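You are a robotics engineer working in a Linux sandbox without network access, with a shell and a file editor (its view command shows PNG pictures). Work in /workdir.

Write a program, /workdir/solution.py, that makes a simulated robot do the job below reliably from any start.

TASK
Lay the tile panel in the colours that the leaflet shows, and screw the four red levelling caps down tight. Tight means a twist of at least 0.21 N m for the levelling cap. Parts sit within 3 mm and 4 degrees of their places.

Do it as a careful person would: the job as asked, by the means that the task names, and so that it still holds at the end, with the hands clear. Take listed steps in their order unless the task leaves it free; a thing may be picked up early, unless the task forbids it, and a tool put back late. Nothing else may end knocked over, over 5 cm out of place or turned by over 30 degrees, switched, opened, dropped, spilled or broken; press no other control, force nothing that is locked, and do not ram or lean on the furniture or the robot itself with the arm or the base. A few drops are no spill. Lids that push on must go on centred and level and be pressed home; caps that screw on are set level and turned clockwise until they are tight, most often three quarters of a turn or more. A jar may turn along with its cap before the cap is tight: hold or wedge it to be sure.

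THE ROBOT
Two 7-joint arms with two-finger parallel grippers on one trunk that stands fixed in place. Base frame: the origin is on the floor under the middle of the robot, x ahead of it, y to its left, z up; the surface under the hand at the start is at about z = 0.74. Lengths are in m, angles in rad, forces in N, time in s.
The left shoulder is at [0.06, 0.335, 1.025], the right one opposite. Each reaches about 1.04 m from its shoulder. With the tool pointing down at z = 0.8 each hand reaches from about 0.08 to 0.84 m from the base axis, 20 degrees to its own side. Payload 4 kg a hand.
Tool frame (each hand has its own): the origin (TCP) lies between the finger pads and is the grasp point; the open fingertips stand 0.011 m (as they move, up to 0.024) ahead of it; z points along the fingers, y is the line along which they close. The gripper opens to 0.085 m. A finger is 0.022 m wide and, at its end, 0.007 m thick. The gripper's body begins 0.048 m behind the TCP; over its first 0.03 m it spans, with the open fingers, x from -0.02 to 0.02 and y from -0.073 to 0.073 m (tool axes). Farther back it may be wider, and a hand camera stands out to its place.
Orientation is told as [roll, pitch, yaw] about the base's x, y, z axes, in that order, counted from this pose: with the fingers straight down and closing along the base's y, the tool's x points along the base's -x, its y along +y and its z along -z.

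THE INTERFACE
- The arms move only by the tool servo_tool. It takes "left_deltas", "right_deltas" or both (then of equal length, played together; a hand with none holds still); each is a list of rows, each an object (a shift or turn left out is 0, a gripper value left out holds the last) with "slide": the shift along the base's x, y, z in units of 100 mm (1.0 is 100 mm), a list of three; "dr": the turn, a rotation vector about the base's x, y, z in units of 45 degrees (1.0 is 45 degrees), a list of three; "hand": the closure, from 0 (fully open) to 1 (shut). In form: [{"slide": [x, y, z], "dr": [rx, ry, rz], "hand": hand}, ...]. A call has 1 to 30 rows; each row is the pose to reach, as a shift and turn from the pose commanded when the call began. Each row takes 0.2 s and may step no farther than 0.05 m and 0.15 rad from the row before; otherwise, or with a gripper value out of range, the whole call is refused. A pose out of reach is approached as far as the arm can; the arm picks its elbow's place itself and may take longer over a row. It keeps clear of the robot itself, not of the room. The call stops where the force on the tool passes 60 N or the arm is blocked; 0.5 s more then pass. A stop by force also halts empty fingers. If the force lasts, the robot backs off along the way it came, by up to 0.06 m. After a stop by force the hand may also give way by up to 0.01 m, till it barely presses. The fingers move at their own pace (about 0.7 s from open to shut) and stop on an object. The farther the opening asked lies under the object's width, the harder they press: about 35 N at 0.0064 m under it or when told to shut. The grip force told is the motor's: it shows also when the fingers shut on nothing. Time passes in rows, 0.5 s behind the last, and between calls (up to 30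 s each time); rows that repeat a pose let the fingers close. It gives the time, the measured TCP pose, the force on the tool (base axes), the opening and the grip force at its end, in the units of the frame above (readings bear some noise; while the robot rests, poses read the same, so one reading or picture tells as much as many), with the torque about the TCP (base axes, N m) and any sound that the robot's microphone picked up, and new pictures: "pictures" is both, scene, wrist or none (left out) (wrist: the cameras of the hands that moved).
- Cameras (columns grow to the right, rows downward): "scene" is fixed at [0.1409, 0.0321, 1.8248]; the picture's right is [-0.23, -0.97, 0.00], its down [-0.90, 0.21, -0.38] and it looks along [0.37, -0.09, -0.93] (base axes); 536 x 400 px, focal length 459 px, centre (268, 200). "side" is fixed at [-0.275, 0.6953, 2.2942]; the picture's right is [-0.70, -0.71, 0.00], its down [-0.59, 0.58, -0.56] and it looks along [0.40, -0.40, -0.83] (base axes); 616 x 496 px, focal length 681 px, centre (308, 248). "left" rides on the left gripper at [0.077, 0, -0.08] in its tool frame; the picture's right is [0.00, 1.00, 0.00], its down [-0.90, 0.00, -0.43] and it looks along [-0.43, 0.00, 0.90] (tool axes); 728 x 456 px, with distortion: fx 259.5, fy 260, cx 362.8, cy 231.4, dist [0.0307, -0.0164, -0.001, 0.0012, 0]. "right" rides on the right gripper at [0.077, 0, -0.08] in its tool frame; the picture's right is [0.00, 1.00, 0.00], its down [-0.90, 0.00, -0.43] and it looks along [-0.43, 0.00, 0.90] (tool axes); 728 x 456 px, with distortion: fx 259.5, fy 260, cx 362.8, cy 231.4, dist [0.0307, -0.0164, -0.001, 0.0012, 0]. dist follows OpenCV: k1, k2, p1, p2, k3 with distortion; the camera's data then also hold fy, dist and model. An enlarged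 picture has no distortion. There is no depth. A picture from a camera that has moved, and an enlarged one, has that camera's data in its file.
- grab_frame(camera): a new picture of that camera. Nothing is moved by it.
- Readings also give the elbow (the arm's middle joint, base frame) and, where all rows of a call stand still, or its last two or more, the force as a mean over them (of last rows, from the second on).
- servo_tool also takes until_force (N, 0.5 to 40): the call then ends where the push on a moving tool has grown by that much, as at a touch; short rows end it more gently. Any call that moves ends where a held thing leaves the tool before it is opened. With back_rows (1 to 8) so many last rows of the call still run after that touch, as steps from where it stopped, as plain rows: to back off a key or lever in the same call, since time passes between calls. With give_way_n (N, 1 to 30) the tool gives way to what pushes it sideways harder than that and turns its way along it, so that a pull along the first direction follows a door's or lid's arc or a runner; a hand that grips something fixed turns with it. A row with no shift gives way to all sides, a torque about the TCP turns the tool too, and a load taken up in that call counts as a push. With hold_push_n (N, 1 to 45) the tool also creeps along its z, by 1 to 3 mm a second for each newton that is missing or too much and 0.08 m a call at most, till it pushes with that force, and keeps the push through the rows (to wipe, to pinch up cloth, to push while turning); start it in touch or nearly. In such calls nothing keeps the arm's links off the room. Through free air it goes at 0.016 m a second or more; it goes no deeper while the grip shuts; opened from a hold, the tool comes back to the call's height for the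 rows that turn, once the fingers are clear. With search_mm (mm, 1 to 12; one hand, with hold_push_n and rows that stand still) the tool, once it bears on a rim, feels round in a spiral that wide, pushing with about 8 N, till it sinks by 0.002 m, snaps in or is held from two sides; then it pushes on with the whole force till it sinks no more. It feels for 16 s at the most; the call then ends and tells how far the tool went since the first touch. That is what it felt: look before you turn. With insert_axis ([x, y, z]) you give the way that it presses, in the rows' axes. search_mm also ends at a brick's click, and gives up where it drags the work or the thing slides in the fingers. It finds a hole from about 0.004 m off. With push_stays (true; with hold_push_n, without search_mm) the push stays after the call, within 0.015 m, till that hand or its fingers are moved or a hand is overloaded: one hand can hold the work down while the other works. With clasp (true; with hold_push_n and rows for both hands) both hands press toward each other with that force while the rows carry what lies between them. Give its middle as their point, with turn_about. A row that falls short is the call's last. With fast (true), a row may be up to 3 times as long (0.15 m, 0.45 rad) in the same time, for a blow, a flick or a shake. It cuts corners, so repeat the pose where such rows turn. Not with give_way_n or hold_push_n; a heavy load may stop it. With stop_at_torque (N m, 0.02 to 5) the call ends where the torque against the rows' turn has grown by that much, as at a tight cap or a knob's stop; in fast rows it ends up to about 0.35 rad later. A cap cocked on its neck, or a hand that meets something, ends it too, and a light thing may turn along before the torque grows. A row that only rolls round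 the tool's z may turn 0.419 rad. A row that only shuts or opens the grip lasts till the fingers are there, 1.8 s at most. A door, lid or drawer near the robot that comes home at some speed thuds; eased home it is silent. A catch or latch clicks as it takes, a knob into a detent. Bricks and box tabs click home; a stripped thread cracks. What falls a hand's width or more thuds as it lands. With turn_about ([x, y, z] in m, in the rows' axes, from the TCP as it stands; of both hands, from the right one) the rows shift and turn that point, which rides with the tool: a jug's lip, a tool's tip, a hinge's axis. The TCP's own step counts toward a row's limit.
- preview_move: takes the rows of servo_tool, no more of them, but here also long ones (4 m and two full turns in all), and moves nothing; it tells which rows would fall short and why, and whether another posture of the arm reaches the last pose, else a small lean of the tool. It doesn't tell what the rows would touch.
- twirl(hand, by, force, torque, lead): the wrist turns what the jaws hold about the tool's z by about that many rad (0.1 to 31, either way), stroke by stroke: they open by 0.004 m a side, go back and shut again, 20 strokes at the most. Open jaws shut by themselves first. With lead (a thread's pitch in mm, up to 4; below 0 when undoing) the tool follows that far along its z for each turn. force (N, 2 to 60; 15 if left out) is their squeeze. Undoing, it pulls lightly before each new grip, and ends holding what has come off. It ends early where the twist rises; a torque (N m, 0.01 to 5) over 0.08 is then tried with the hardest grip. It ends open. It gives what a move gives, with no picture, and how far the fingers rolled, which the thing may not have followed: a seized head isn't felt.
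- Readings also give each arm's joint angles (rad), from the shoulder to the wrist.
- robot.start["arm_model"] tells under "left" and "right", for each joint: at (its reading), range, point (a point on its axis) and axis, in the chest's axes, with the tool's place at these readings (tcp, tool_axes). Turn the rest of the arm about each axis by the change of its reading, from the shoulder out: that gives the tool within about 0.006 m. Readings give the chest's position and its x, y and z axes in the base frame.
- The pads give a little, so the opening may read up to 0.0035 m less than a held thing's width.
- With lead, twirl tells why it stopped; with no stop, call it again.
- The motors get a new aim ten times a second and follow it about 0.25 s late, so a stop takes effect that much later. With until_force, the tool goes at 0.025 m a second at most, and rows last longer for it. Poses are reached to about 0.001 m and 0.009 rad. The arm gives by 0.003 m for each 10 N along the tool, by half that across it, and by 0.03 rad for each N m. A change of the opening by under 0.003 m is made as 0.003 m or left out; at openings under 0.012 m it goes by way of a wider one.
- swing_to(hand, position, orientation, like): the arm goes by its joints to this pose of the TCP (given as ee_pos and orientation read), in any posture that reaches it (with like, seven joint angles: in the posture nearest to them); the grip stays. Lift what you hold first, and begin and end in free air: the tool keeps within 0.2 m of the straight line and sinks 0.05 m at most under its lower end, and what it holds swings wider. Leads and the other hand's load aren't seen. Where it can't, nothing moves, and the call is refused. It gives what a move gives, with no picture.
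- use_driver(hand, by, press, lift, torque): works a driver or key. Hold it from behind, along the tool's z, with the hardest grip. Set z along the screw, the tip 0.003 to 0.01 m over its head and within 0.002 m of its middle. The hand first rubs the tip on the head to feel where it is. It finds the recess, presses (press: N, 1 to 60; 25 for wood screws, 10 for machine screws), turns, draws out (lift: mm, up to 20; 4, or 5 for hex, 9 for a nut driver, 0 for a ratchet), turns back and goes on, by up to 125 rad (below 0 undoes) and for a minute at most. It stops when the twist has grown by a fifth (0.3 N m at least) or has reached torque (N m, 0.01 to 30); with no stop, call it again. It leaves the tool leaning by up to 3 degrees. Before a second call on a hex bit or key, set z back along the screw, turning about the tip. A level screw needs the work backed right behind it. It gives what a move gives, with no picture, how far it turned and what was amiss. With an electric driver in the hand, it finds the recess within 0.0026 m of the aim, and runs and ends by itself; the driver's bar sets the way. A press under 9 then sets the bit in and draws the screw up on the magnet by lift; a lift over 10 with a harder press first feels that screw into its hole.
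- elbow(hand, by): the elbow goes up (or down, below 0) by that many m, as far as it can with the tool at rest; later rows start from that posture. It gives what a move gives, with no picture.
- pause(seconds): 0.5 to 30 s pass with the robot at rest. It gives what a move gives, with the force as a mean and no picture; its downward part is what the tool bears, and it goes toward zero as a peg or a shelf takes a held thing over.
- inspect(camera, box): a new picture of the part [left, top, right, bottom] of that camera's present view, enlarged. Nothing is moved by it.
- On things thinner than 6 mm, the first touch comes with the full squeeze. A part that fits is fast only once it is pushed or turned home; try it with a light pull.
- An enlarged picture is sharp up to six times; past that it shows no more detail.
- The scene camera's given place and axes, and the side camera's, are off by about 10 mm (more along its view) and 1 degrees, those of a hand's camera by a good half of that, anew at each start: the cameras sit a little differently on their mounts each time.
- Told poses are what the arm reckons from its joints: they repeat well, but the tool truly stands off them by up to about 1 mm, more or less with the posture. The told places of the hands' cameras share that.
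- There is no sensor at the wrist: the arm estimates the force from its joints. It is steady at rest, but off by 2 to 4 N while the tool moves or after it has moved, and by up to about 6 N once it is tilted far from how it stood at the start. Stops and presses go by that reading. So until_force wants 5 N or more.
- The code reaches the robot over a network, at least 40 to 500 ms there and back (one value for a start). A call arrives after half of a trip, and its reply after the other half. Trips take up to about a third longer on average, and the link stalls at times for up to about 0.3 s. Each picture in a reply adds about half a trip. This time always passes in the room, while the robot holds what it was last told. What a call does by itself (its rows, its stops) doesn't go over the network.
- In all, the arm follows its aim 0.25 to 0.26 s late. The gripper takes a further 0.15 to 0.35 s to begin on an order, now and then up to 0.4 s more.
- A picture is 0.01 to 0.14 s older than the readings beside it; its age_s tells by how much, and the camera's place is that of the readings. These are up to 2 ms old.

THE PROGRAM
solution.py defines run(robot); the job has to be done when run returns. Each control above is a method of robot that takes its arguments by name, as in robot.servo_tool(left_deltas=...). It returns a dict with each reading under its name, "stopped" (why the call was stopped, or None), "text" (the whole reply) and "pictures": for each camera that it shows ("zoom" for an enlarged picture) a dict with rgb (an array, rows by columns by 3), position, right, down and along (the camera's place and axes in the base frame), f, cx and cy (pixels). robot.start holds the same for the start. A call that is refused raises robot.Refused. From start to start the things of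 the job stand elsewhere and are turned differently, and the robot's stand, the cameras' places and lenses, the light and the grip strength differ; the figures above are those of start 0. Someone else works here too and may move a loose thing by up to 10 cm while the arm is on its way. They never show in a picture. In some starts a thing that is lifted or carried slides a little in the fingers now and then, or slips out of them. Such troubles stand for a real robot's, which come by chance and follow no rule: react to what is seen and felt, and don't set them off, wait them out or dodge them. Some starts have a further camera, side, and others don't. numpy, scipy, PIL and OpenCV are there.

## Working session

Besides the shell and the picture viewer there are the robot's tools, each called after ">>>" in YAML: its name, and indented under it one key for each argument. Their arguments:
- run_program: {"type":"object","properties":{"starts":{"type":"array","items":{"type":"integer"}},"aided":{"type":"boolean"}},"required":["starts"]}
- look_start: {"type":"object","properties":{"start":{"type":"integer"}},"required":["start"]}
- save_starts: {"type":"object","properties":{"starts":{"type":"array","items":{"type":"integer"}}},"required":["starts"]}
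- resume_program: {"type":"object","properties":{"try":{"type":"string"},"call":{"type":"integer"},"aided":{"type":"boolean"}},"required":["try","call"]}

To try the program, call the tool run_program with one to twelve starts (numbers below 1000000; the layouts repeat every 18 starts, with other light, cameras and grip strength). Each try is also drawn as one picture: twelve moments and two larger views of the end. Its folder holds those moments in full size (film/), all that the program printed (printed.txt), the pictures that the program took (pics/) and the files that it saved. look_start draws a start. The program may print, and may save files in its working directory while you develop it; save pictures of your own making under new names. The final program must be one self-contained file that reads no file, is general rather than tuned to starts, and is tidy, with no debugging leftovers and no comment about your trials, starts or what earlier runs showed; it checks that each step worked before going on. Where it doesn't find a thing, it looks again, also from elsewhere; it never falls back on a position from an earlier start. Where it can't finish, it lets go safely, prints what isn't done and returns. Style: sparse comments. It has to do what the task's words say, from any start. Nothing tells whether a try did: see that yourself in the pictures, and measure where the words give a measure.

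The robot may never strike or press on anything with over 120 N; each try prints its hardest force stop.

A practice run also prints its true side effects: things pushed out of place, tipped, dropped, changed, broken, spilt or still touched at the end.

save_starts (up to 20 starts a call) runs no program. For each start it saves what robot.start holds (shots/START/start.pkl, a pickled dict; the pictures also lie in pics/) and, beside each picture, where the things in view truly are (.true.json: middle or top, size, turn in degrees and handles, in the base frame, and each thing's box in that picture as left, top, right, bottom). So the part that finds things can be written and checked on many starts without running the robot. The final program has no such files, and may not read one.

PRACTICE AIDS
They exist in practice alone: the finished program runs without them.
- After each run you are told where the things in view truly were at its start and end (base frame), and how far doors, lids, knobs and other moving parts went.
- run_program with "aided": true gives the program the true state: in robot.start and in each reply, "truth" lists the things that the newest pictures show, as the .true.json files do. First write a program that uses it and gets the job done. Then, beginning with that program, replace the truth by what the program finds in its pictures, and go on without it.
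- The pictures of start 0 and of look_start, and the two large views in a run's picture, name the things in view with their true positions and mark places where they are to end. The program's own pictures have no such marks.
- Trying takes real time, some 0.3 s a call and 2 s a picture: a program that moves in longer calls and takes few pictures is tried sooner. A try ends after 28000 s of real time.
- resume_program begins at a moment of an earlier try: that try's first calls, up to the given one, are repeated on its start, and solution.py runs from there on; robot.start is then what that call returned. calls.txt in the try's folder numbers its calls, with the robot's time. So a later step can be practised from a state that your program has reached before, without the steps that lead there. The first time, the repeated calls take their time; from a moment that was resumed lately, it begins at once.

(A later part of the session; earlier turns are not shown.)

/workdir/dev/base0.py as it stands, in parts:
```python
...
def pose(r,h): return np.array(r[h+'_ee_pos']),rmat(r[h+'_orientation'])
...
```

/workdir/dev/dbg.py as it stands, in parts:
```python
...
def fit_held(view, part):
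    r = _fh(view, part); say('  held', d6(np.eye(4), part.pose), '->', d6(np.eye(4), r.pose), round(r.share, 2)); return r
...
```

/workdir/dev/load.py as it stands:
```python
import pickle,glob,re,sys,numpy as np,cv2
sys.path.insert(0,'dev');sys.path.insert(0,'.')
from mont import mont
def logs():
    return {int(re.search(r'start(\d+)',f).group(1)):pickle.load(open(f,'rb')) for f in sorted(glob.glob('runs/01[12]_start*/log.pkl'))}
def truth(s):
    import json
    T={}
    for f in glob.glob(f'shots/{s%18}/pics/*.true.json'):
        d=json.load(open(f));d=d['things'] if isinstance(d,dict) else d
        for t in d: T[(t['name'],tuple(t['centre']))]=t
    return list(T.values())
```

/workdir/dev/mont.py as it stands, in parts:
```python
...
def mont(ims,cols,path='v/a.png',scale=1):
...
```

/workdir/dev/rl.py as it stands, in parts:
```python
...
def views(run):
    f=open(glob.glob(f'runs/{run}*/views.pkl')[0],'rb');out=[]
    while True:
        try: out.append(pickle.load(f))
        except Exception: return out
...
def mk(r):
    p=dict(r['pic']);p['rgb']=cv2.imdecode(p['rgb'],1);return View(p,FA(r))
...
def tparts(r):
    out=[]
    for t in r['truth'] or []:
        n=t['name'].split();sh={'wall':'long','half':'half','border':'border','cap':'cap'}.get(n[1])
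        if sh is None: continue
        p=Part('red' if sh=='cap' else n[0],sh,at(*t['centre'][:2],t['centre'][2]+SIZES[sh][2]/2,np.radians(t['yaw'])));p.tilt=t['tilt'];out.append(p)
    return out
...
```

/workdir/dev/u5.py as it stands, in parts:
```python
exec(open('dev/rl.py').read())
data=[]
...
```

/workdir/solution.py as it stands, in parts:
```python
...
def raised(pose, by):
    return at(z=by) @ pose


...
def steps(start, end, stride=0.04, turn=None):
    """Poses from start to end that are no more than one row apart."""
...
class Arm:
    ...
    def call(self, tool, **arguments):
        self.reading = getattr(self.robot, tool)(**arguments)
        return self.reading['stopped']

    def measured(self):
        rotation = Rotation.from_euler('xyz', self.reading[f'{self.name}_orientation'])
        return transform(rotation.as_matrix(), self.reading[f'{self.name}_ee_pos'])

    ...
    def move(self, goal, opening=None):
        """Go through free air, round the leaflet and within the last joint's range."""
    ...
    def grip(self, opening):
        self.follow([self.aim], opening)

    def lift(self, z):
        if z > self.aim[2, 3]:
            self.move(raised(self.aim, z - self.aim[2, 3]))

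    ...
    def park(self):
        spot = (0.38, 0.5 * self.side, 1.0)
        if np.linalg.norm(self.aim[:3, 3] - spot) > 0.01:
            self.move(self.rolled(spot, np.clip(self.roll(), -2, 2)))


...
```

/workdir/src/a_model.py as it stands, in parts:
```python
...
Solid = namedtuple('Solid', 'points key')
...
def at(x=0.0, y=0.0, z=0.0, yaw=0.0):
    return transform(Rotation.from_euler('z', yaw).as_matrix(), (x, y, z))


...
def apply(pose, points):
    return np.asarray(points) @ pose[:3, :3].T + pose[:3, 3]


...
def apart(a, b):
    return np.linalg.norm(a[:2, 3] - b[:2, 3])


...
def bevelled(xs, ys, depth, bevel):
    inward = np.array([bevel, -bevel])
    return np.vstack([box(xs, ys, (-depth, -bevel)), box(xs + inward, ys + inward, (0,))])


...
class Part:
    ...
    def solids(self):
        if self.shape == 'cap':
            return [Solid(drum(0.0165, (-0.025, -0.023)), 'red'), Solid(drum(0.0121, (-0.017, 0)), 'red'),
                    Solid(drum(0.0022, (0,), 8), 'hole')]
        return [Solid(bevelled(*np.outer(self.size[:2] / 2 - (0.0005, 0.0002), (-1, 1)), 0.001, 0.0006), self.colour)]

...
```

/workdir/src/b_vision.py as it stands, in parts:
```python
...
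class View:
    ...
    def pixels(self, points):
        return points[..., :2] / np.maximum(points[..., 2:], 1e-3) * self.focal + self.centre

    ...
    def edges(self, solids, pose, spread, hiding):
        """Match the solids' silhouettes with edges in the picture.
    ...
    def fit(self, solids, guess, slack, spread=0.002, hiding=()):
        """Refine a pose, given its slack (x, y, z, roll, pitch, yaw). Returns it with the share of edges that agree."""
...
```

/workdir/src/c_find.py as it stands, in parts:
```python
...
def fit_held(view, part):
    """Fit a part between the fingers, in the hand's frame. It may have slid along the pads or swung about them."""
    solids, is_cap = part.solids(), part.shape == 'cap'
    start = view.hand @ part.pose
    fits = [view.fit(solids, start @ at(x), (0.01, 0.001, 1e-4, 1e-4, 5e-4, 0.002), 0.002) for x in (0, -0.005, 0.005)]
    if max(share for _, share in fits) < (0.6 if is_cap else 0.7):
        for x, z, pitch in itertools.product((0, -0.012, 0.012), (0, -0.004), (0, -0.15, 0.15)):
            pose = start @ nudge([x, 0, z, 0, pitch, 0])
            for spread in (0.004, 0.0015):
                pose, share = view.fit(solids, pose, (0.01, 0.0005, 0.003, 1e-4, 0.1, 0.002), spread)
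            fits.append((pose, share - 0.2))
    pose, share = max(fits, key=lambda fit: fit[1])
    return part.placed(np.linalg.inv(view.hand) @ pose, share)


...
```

```bash
cd /workdir && cat > dev/u6.py <<'E'
exec(open('dev/rl.py').read());from mont import mont
ims=[]
V=views('016_start228')
for i in (42,43):
    r=V[i];v=mk(r);h=Part(*r['held'])
    g=fit_held(v,h);pose=v.hand@g.pose
    z=3
    im=cv2.resize(v.raw,None,fx=z,fy=z,interpolation=cv2.INTER_CUBIC).clip(0,255).astype('u1')
    pts,pl,w,e=v.edges(h.solids(),pose,0.0005,())
    for c in v.pixels(apply(np.linalg.inv(v.camera)@pose,pts)): cv2.circle(im,tuple(np.round((c+.5)*z-.5).astype(int)),1,(255,0,0),-1)
    ims.append(im[500:1300,363*z-260:363*z+260])
mont(ims,2)
# held fits against truth
for run in sorted(glob.glob('runs/016*')):
    V=views(run[5:]);o=[]
    for r in V:
        if r['who'] in('pick','hover') and r['held']:
            v=mk(r);T=[t for t in tparts(r) if apart(t.pose,v.hand)<0.05 and t.pose[2,3]>0.79]
            if not T: continue
            g=fit_held(v,Part(*r['held']));t=np.linalg.inv(v.hand)@T[0].pose
            o.append('%s%s%+.1f'%(g.colour[0],g.shape[0],(g.pose-t)[0,3]*1000))
    print(run,' '.join(o))
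E
python3 dev/u6.py
```

```text
runs/016_start222 gl-0.5 gl+0.3 wl-0.3 wl-1.1 wl-0.3 wh+1.7 wh+0.4 yl+0.5 yl+0.1 gh+1.2 gh+0.5 wl+1.0 wl-1.0 gl-0.6 gl+0.0 bb-0.2 bb+0.2 bb-0.3 bb+0.4 bb-0.6 rc+0.7 rc+0.3 rc+1.3 rc+1.0 rc+1.6 rc+0.4 rc+0.5 rc+6.9 rc+0.9
runs/016_start223 gl-0.1 gl-0.8 gl-0.3 gl-0.2 wl-0.4 wl+1.5 wl+0.1 wl-0.3 wl-0.4 wh+0.6 wh-0.5 wh+0.0 yl+0.2 yl+0.4 gh+2.2 gh+2.1 wl-0.6 wl-0.8 gl-0.6 gl-0.4 bb+0.2 bb-0.7 bb-1.6 bb+0.2 bb-0.6 bb-1.5 rc-0.3 rc-0.9 rc-0.1 rc-0.7 rc-0.5 rc+0.3 rc-0.0 rc-0.1 rc-0.1 rc+0.1
runs/016_start228 gl-0.7 gl-0.7 wl-0.3 wl+0.1 wh+0.5 wh-0.4 yl-0.4 yl-0.6 gh-0.3 gh-0.1 wl+0.2 wl+0.8 gl-0.9 gl-3.8 gl+0.1 gl+0.0 bb+0.1 bb-0.5 bb-0.3 bb+0.1 bb+0.0 rc+0.2 rc-0.5 rc-0.7 rc+0.0 rc-0.2 rc+0.1 rc-0.3 rc+0.4 rc-0.0 rc-0.2
runs/016_start231 gl-0.6 gl+0.6 wl-0.7 wl-0.8 wh+0.4 wh+1.1 yl+0.1 yl-0.4 gh+2.1 gh+2.3 wl+0.3 wl+0.2 gl-0.3 gl+0.8 bb-0.7 bb+1.2 bb-0.2 bb+0.2 bb+0.6 rc+0.1 rc+1.1 rc+0.4 rc+1.6 rc+1.2 rc+0.0 rc-0.3 rc+0.9 rc-0.5 rc-0.7
```

View /workdir/v/a.png

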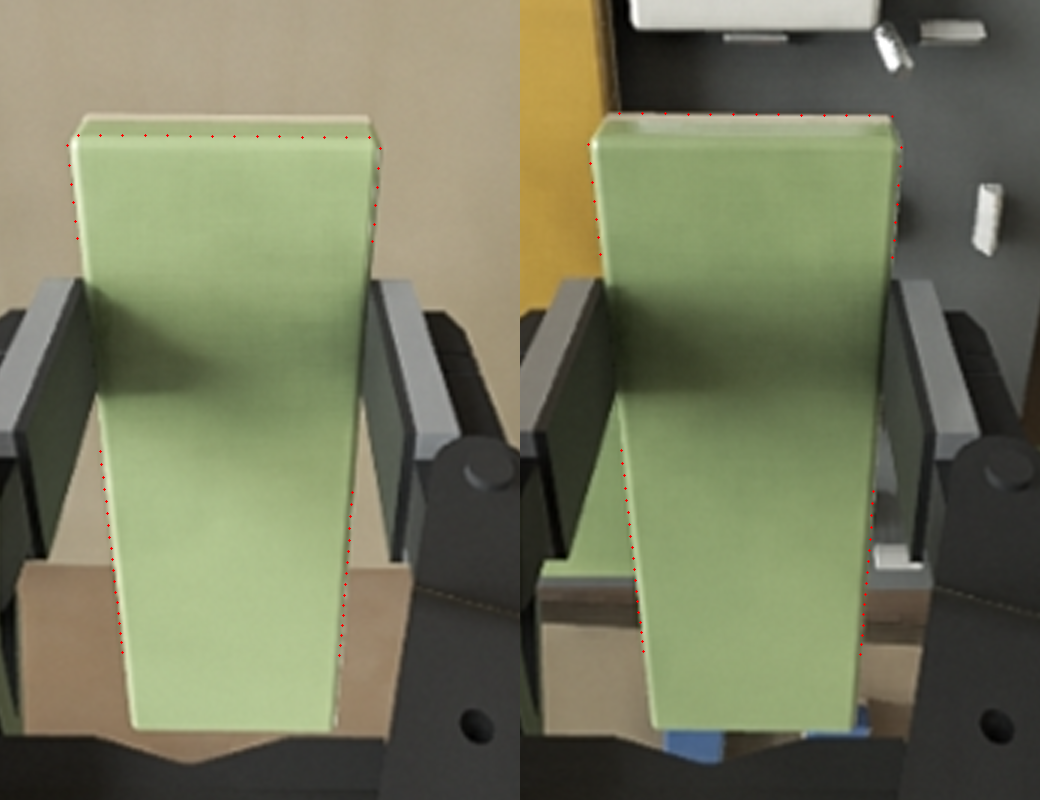

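```bash
cd /workdir && cat > dev/u7.py <<'E'
exec(open('dev/rl.py').read())
D=[]
for run in sorted(glob.glob('runs/016*')+glob.glob('runs/014*')):
    V=views(run[5:])
    for r in V:
        if r['who'] in('pick','hover') and r['held'] and r['held'][1]!='cap':
            v=mk(r);T=[t for t in tparts(r) if apart(t.pose,v.hand)<0.05 and t.pose[2,3]>0.79]
            if not T: continue
            if r['who']=='pick': h=Part(*r['held'])
            D.append((v,h,(np.linalg.inv(v.hand)@T[0].pose)[0,3]))
e=np.array([h.pose[0,3]-t for v,h,t in D])*1000;print(len(D),'prior rms %.2f max %.1f'%(np.sqrt((e**2).mean()),abs(e).max()),np.sort(abs(e))[-8:].round(1))
def body(p,d): return [Solid(bevelled(*np.outer(p.size[:2]/2,(-1,1)),d,0.0012),p.colour)]
for name,S in (('top',lambda p:p.solids()),('both6',lambda p:body(p,0.006)+p.solids()),('both7.5',lambda p:body(p,0.0075)+p.solids())):
  for sp in (0.002,0.0012):
    F=[[v.fit(S(h),v.hand@h.pose@at(x),(0.01, 0.001, 1e-4, 1e-4, 5e-4, 0.002),sp) for x in (0,-0.003,0.003,-0.006,0.006)] for v,h,t in D]
    for pen in (0,0.02,0.04):
        e=[];q=[]
        for (v,h,t),f in zip(D,F):
            c=[((np.linalg.inv(v.hand)@p)[0,3],s) for p,s in f]
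            x,s=max(c,key=lambda k:k[1]-pen*min(abs(k[0]-h.pose[0,3])*1000,4));e.append((x-t)*1000);q.append(s)
        e=np.array(e);print(name,sp,pen,'rms %.2f'%np.sqrt((e**2).mean()),np.sort(abs(e))[-6:].round(1),'q',np.percentile(q,[0,10,50]).round(2))
E
time python3 dev/u7.py
```

```text
134 prior rms 0.77 max 3.2 [1.5 1.6 1.6 1.6 1.7 1.9 2.7 3.2]
top 0.002 0 rms 0.70 [1.4 1.5 1.5 1.7 1.7 3.8] q [0.55 0.75 0.86]
top 0.002 0.02 rms 0.72 [1.4 1.5 1.7 1.7 2.3 3.8] q [0.55 0.75 0.86]
top 0.002 0.04 rms 0.64 [1.4 1.4 1.5 1.7 1.7 2.3] q [0.55 0.74 0.86]
top 0.0012 0 rms 0.72 [1.5 1.5 1.6 1.7 2.3 3.8] q [0.53 0.75 0.86]
top 0.0012 0.02 rms 0.71 [1.3 1.4 1.6 1.7 2.3 3.8] q [0.53 0.75 0.86]
top 0.0012 0.04 rms 0.63 [1.2 1.3 1.4 1.6 1.7 2.3] q [0.53 0.74 0.86]
both6 0.002 0 rms 0.63 [1.4 1.5 1.5 1.7 1.8 2. ] q [0.45 0.72 0.82]
both6 0.002 0.02 rms 0.65 [1.5 1.5 1.7 1.8 2.  2.4] q [0.44 0.72 0.82]
both6 0.002 0.04 rms 0.65 [1.5 1.5 1.7 1.8 2.  2.4] q [0.44 0.72 0.82]
both6 0.0012 0 rms 0.63 [1.4 1.5 1.5 1.6 1.8 2. ] q [0.45 0.72 0.82]
both6 0.0012 0.02 rms 0.65 [1.5 1.5 1.6 1.8 2.  2.3] q [0.45 0.72 0.82]
both6 0.0012 0.04 rms 0.63 [1.4 1.5 1.5 1.6 2.  2.3] q [0.43 0.72 0.82]
both7.5 0.002 0 rms 0.64 [1.4 1.5 1.6 1.7 1.9 2.2] q [0.48 0.71 0.82]
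both7.5 0.002 0.02 rms 0.66 [1.5 1.6 1.7 1.9 2.2 2.4] q [0.48 0.71 0.82]
both7.5 0.002 0.04 rms 0.66 [1.5 1.6 1.7 1.9 2.2 2.4] q [0.48 0.71 0.82]
both7.5 0.0012 0 rms 0.63 [1.4 1.5 1.5 1.6 1.9 2.2] q [0.47 0.71 0.82]
both7.5 0.0012 0.02 rms 0.65 [1.5 1.5 1.6 1.9 2.2 2.3] q [0.47 0.71 0.82]
both7.5 0.0012 0.04 rms 0.63 [1.4 1.5 1.5 1.6 2.2 2.3] q [0.47 0.71 0.82]
real	2m18.532s
user	2m8.534s
sys	0m0.847s
```

```bash
cd /workdir && python3 - <<'E'
def sub(f,a,b):
    s=open(f).read(); assert s.count(a)==1,(f,a,s.count(a)); open(f,'w').write(s.replace(a,b))
f='src/c_find.py'
sub(f,'''    start = view.hand @ part.pose
    fits = [view.fit(solids, start @ at(x), (0.01, 0.001, 1e-4, 1e-4, 5e-4, 0.002), 0.002) for x in (0, -0.005, 0.005)]
    if max(share for _, share in fits) < (0.6 if is_cap else 0.7):''','''    if not is_cap:
        solids.insert(0, Solid(bevelled(*np.outer(part.size[:2] / 2, (-1, 1)), 0.006, 0.0012), part.colour))
    start = view.hand @ part.pose
    fits = [view.fit(solids, start @ at(x), (0.01, 0.001, 1e-4, 1e-4, 5e-4, 0.002), 0.0015) for x in (0, -0.003, 0.003, -0.006, 0.006)]
    if max(share for _, share in fits) < 0.65:''')
E
grep -n "==== install levelling" runs/016_start222/trace.txt | head -1; grep -E "held" runs/016_start222/trace.txt | tail -9 | cut -c1-150; grep -E "lower ends|twirl|seated lev" runs/016_start222/trace.txt | tail -28 | cut -c1-150
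cat > dev/x2.py <<'E'

def run(robot):
    np.set_printoptions(suppress=True,precision=3)
    robot.start.update(robot.pause(seconds=0.5))
    Arm(robot,'left').park()
    a=Arm(robot,'right');rng=np.random.default_rng(0)
    def caps(): return [t for t in robot.grab_frame(camera='scene')['truth']+robot.grab_frame(camera='right')['truth'] if 'cap' in t['name']]
    a.move(at(0.6,-0.2,1.0,-1.57),0.05)
    C=caps();n=0
    for k in range(24):
        up=[t for t in C if t['tilt']<3 and np.hypot(t['centre'][0]-0.06,t['centre'][1]+0.335)<0.7]
        if not up: break
        t=up[0];c=np.array(t['centre']);h=at(c[0],c[1],c[2]+0.0125+0.012,-1.57)
        a.move(raised(h,0.08),0.038);a.move(h);a.grip(0.017);a.lift(0.847)
        goal=np.array([[0.5,-0.2],[0.45,-0.1],[0.6,-0.03],[0.6,0.05]][k%4])+rng.uniform(-0.02,0.02,2)
        d=np.array([rng.uniform(-0.3,0.3),1]);d/=np.linalg.norm(d)
        a.move(at(*goal-d*0.2,0.847,-1.57))
        P=steps(a.aim,at(*goal+d*0.1,0.847,-1.57))
        rows=[{'slide':((p-a.aim)[:3,3]*10).tolist()} for p in P];rows[3]['hand']=0.6
        a.call('servo_tool',right_deltas=rows);a.aim=a.measured()
        a.move(at(0.55,-0.15,1.02,-1.57),0.05);old=C;C=caps()
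        new={tuple(x['centre']):x['tilt'] for x in C if all(np.linalg.norm(np.array(x['centre'])-o['centre'])>0.003 for o in old)}
        print(k,goal,new)
E
cat src/[a-e]*.py dev/x2.py > solution.py
```

```text
251: 440.8 ==== install levelling cap [ 0.     -0.0325] call 234
 455.0   held [ -0.2   0.  -12.    0.   -2.    0. ] -> [  0.3   0.2 -12.   -0.   -2.   -0. ] 0.82
 458.6   held [  0.3   0.2 -12.   -0.   -2.   -0. ] -> [  0.   -0.1 -12.   -0.   -2.    0. ] 0.87
 568.5   held [  0.2   0.  -12.    0.    5.    0. ] -> [  1.4   0.1 -12.   -0.    5.   -0. ] 0.84
 576.2   held [  1.4   0.1 -12.   -0.    5.   -0. ] -> [  1.2  -0.  -12.   -0.    5.   -0. ] 0.87
 585.5   held [  1.2  -0.  -12.   -0.    5.   -0. ] -> [  1.2  -0.  -12.   -0.    5.   -0. ] 0.86
 702.0   held [  0.4   0.  -11.2   0.    0.    0. ] -> [  0.6   0.2 -11.2  -0.    0.    0. ] 0.86
 707.5   held [  0.6   0.2 -11.2  -0.    0.    0. ] -> [  0.3   0.  -11.2  -0.    0.    0. ] 0.87
 819.7   held [  0.2   0.  -12.    0.    1.4   0. ] -> [  0.6   0.2 -12.   -0.    1.4   0. ] 0.82
 827.4   held [  0.6   0.2 -12.   -0.    1.4   0. ] -> [  0.3   0.1 -12.   -0.    1.4   0. ] 0.88
 367.4   lower ends 0.3 mm above
 379.1   lower ends 3.0 mm above
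 396.1   lower ends -0.4 mm above
 408.8   lower ends 7.0 mm above
 423.9   lower ends 0.4 mm above
 436.6   lower ends 5.9 mm above
 452.0   lower ends 0.2 mm above
 465.2   lower ends 5.5 mm above
 554.4    call twirl right the twist at the wrist rose to the torque asked for {'fingers rolled': 3.072, 'strokes': 3} F [ 1. -1.  0.] w 0.0396
 555.3   seated levelling cap True [ 0.4  0.4 -0.   0.   0.  -0. ] 0.81
 566.0   lower ends 0.1 mm above
 583.5   lower ends 10.1 mm above
 593.2   lower ends 4.6 mm above
 687.2    call twirl right the twist at the wrist rose to the torque asked for {'fingers rolled': 3.473, 'strokes': 3} F [-0. -1.  0.] w 0.0375
 688.2   seated levelling cap True [ 0.5  0.3 -0.  -0.   0.   0. ] 0.82
 699.0   lower ends -0.6 mm above
 713.9   lower ends 5.8 mm above
 803.6    call twirl right the twist at the wrist rose to the torque asked for {'fingers rolled': 3.054, 'strokes': 3} F [-0. -2. -1.] w 0.0396
 804.5   seated levelling cap True [ 0.4  0.5 -0.   0.   0.   0. ] 0.78
 816.8   lower ends 0.3 mm above
 833.8   lower ends 5.7 mm above
 928.4    call twirl right the twist at the wrist rose to the torque asked for {'fingers rolled': 3.264, 'strokes': 3} F [-0. -1. -1.] w 0.0375
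 929.4   seated levelling cap True [0.5 0.8 0.  0.  0.  0. ] 0.83
 933.6   seated levelling cap True [ 0.4  0.5 -0.   0.  -0.  -0. ] 0.81
 933.6   seated levelling cap True [ 0.5  0.3 -0.  -0.  -0.   0. ] 0.84
 933.6   seated levelling cap True [-0.   0.3 -0.  -0.  -0.   0. ] 0.83
 933.6   seated levelling cap True [ 0.1  0.2 -0.  -0.  -0.   0. ] 0.85
 947.4   lower ends -0.6 mm above
```

>>> resume_program:
  try: "016_start222"
  call: 234
  aided: true

```text
start 222: the program ran to its end; ended at 517 s after 49 calls; force stops 0; side effects: tile cap2 on the floor; picture: runs/017_start222/film.png
truly, at the start (base frame, m): tile backer board middle [0.696, 0.007, 0.763], turned -89.0 degrees; green wall tile middle [0.62, 0.352, 0.755], turned -104.0 degrees; white wall tile middle [0.779, 0.28, 0.755], turned -121.0 degrees; white half tile middle [0.607, -0.419, 0.755], turned -76.0 degrees; yellow wall tile middle [0.525, -0.389, 0.755], turned -76.0 degrees; green half tile middle [0.584, -0.326, 0.755], turned -76.0 degrees; white wall tile middle [0.511, 0.315, 0.755], turned 92.0 degrees; green wall tile middle [0.69, 0.335, 0.755], turned -104.0 degrees; blue border tile middle [0.653, -0.358, 0.755], turned -76.0 degrees; blue border tile middle [0.699, -0.347, 0.755], turned -76.0 degrees; levelling cap middle [0.73, -0.233, 0.759], turned 167.0 degrees; levelling cap middle [0.748, -0.31, 0.761], turned -76.0 degrees; levelling cap middle [0.759, -0.356, 0.761], turned -76.0 degrees; levelling cap middle [0.755, -0.405, 0.761], turned 14.0 degrees; small tile board middle [0.637, -0.362, 0.744], turned -76.0 degrees; long tile board middle [0.655, 0.343, 0.744], turned -104.0 degrees
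truly, at the end (base frame, m): tile backer board middle [0.61, 0.008, 0.763], turned -89.0 degrees; green wall tile middle [0.551, 0.08, 0.767], turned -89.0 degrees; white wall tile middle [0.553, -0.065, 0.767], turned -89.0 degrees; white half tile middle [0.599, 0.117, 0.767], turned -89.0 degrees; yellow wall tile middle [0.602, 0.009, 0.767], turned -89.0 degrees; green half tile middle [0.604, -0.101, 0.767], turned -89.0 degrees; white wall tile middle [0.65, 0.082, 0.767], turned 91.0 degrees; green wall tile middle [0.653, -0.063, 0.767], turned -89.0 degrees; blue border tile middle [0.691, -0.063, 0.767], turned -89.0 degrees; blue border tile middle [0.688, 0.082, 0.767], turned -89.0 degrees; levelling cap middle [0.73, -0.233, 0.759], turned 167.0 degrees; levelling cap middle [0.503, -0.221, 0.754], turned -169.0 degrees; levelling cap middle [0.61, 0.084, 0.014], turned 148.0 degrees; levelling cap middle [0.504, -0.272, 0.754], turned 115.0 degrees; small tile board middle [0.637, -0.362, 0.744], turned -76.0 degrees; long tile board middle [0.655, 0.343, 0.744], turned -104.0 degrees
0 [ 0.505 -0.209] {(0.503, -0.221, 0.754): 98}
1 [ 0.431 -0.087] {(0.61, 0.084, 0.014): 98}
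2 [ 0.604 -0.021] {(0.602, -0.088, 0.785): 0}
3 [0.617 0.063] {(0.63, 0.034, 0.785): 0}
4 [ 0.514 -0.219] {(0.504, -0.272, 0.754): 98}
```

```bash
cd /workdir && tail -2 runs/017_start222/calls.txt; cat > dev/x3.py <<'E'

def run(robot):
    import pickle
    robot.start.update(robot.pause(seconds=0.5))
    a=Arm(robot,'right');out=[]
    for p in (at(0.503,-0.221,0.84,-1.57),at(0.504,-0.272,0.84,-2.5),at(0.504,-0.25,0.84,-0.6),at(0.5,-0.2,0.94,-1.57),at(0.53,-0.24,1.03,-1.57),at(0.53,-0.44,1.03,-1.57),at(0.73,-0.233,0.84,-1.57)):
        a.move(p,0.085);r=robot.grab_frame(camera='right');out.append((r['pictures']['right'],a.reading,r['truth']))
        if len(out)<3: out[-1]+=(robot.inspect(camera='right',box=[280,120,450,290])['pictures']['zoom'],)
    pickle.dump(out,open('lying.pkl','wb'))
E
cat src/[a-e]*.py dev/x3.py > solution.py
```

```text
282 516.5 s grab_frame
283 516.7 s grab_frame
```

>>> resume_program:
  try: "017_start222"
  call: 283
  aided: true

```text
start 222: the program ran to its end; ended at 535 s after 17 calls; force stops 0; side effects: tile cap2 on the floor; picture: runs/018_start222/film.png
truly, at the start (base frame, m): tile backer board middle [0.696, 0.007, 0.763], turned -89.0 degrees; green wall tile middle [0.62, 0.352, 0.755], turned -104.0 degrees; white wall tile middle [0.779, 0.28, 0.755], turned -121.0 degrees; white half tile middle [0.607, -0.419, 0.755], turned -76.0 degrees; yellow wall tile middle [0.525, -0.389, 0.755], turned -76.0 degrees; green half tile middle [0.584, -0.326, 0.755], turned -76.0 degrees; white wall tile middle [0.511, 0.315, 0.755], turned 92.0 degrees; green wall tile middle [0.69, 0.335, 0.755], turned -104.0 degrees; blue border tile middle [0.653, -0.358, 0.755], turned -76.0 degrees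; blue border tile middle [0.699, -0.347, 0.755], turned -76.0 degrees; levelling cap middle [0.73, -0.233, 0.759], turned 167.0 degrees; levelling cap middle [0.748, -0.31, 0.761], turned -76.0 degrees; levelling cap middle [0.759, -0.356, 0.761], turned -76.0 degrees; levelling cap middle [0.755, -0.405, 0.761], turned 14.0 degrees; small tile board middle [0.637, -0.362, 0.744], turned -76.0 degrees; long tile board middle [0.655, 0.343, 0.744], turned -104.0 degrees
truly, at the end (base frame, m): tile backer board middle [0.61, 0.008, 0.763], turned -89.0 degrees; green wall tile middle [0.551, 0.08, 0.767], turned -89.0 degrees; white wall tile middle [0.553, -0.065, 0.767], turned -89.0 degrees; white half tile middle [0.599, 0.117, 0.767], turned -89.0 degrees; yellow wall tile middle [0.602, 0.008, 0.767], turned -89.0 degrees; green half tile middle [0.604, -0.101, 0.767], turned -89.0 degrees; white wall tile middle [0.65, 0.082, 0.767], turned 91.0 degrees; green wall tile middle [0.653, -0.063, 0.767], turned -89.0 degrees; blue border tile middle [0.691, -0.063, 0.767], turned -89.0 degrees; blue border tile middle [0.688, 0.082, 0.767], turned -89.0 degrees; levelling cap middle [0.73, -0.233, 0.759], turned 167.0 degrees; levelling cap middle [0.503, -0.221, 0.754], turned -169.0 degrees; levelling cap middle [0.269, -0.132, 0.014], turned -122.0 degrees; levelling cap middle [0.507, -0.284, 0.758], turned 32.0 degrees; small tile board middle [0.637, -0.362, 0.744], turned -76.0 degrees; tile leaflet middle [0.963, -0.077, 0.873], turned -79.0 degrees
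```

```bash
cd /workdir && cat > dev/u8.py <<'E'
exec(open('dev/rl.py').read());from mont import mont
L=pickle.load(open(glob.glob('runs/018*/lying.pkl')[0],'rb'))
mont([cv2.resize(L[0][3]['rgb'],(600,600)),cv2.resize(L[1][3]['rgb'],(600,600)),cv2.resize(L[6][0]['rgb'][120:290,280:450],(600,600),interpolation=cv2.INTER_CUBIC)],3)
print([t for t in L[0][2]+L[6][2] if 'cap' in t['name']])
E
python3 dev/u8.py
```

```text
[{'name': 'levelling cap', 'centre': [0.73, -0.233, 0.759], 'size': [0.033, 0.033, 0.025], 'yaw': 167.0, 'tilt': 30, 'foot_top_z': [0.737, 0.781]}, {'name': 'levelling cap', 'centre': [0.503, -0.221, 0.754], 'size': [0.033, 0.033, 0.025], 'yaw': -169.0, 'tilt': 98, 'foot_top_z': [0.731, 0.777]}, {'name': 'levelling cap', 'centre': [0.269, -0.132, 0.014], 'size': [0.033, 0.033, 0.025], 'yaw': -122.0, 'tilt': 98, 'foot_top_z': [-0.009, 0.037]}, {'name': 'levelling cap', 'centre': [0.507, -0.284, 0.758], 'size': [0.033, 0.033, 0.025], 'yaw': 32.0, 'tilt': 73, 'foot_top_z': [0.734, 0.783]}, {'name': 'levelling cap', 'centre': [0.73, -0.233, 0.759], 'size': [0.033, 0.033, 0.025], 'yaw': 167.0, 'tilt': 30, 'foot_top_z': [0.737, 0.781]}, {'name': 'levelling cap', 'centre': [0.503, -0.221, 0.754], 'size': [0.033, 0.033, 0.025], 'yaw': -169.0, 'tilt': 98, 'foot_top_z': [0.731, 0.777]}, {'name': 'levelling cap', 'centre': [0.269, -0.132, 0.014], 'size': [0.033, 0.033, 0.025], 'yaw': -122.0, 'tilt': 98, 'foot_top_z': [-0.009, 0.037]}, {'name': 'levelling cap', 'centre': [0.507, -0.284, 0.758], 'size': [0.033, 0.033, 0.025], 'yaw': 32.0, 'tilt': 73, 'foot_top_z': [0.734, 0.783]}]
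```

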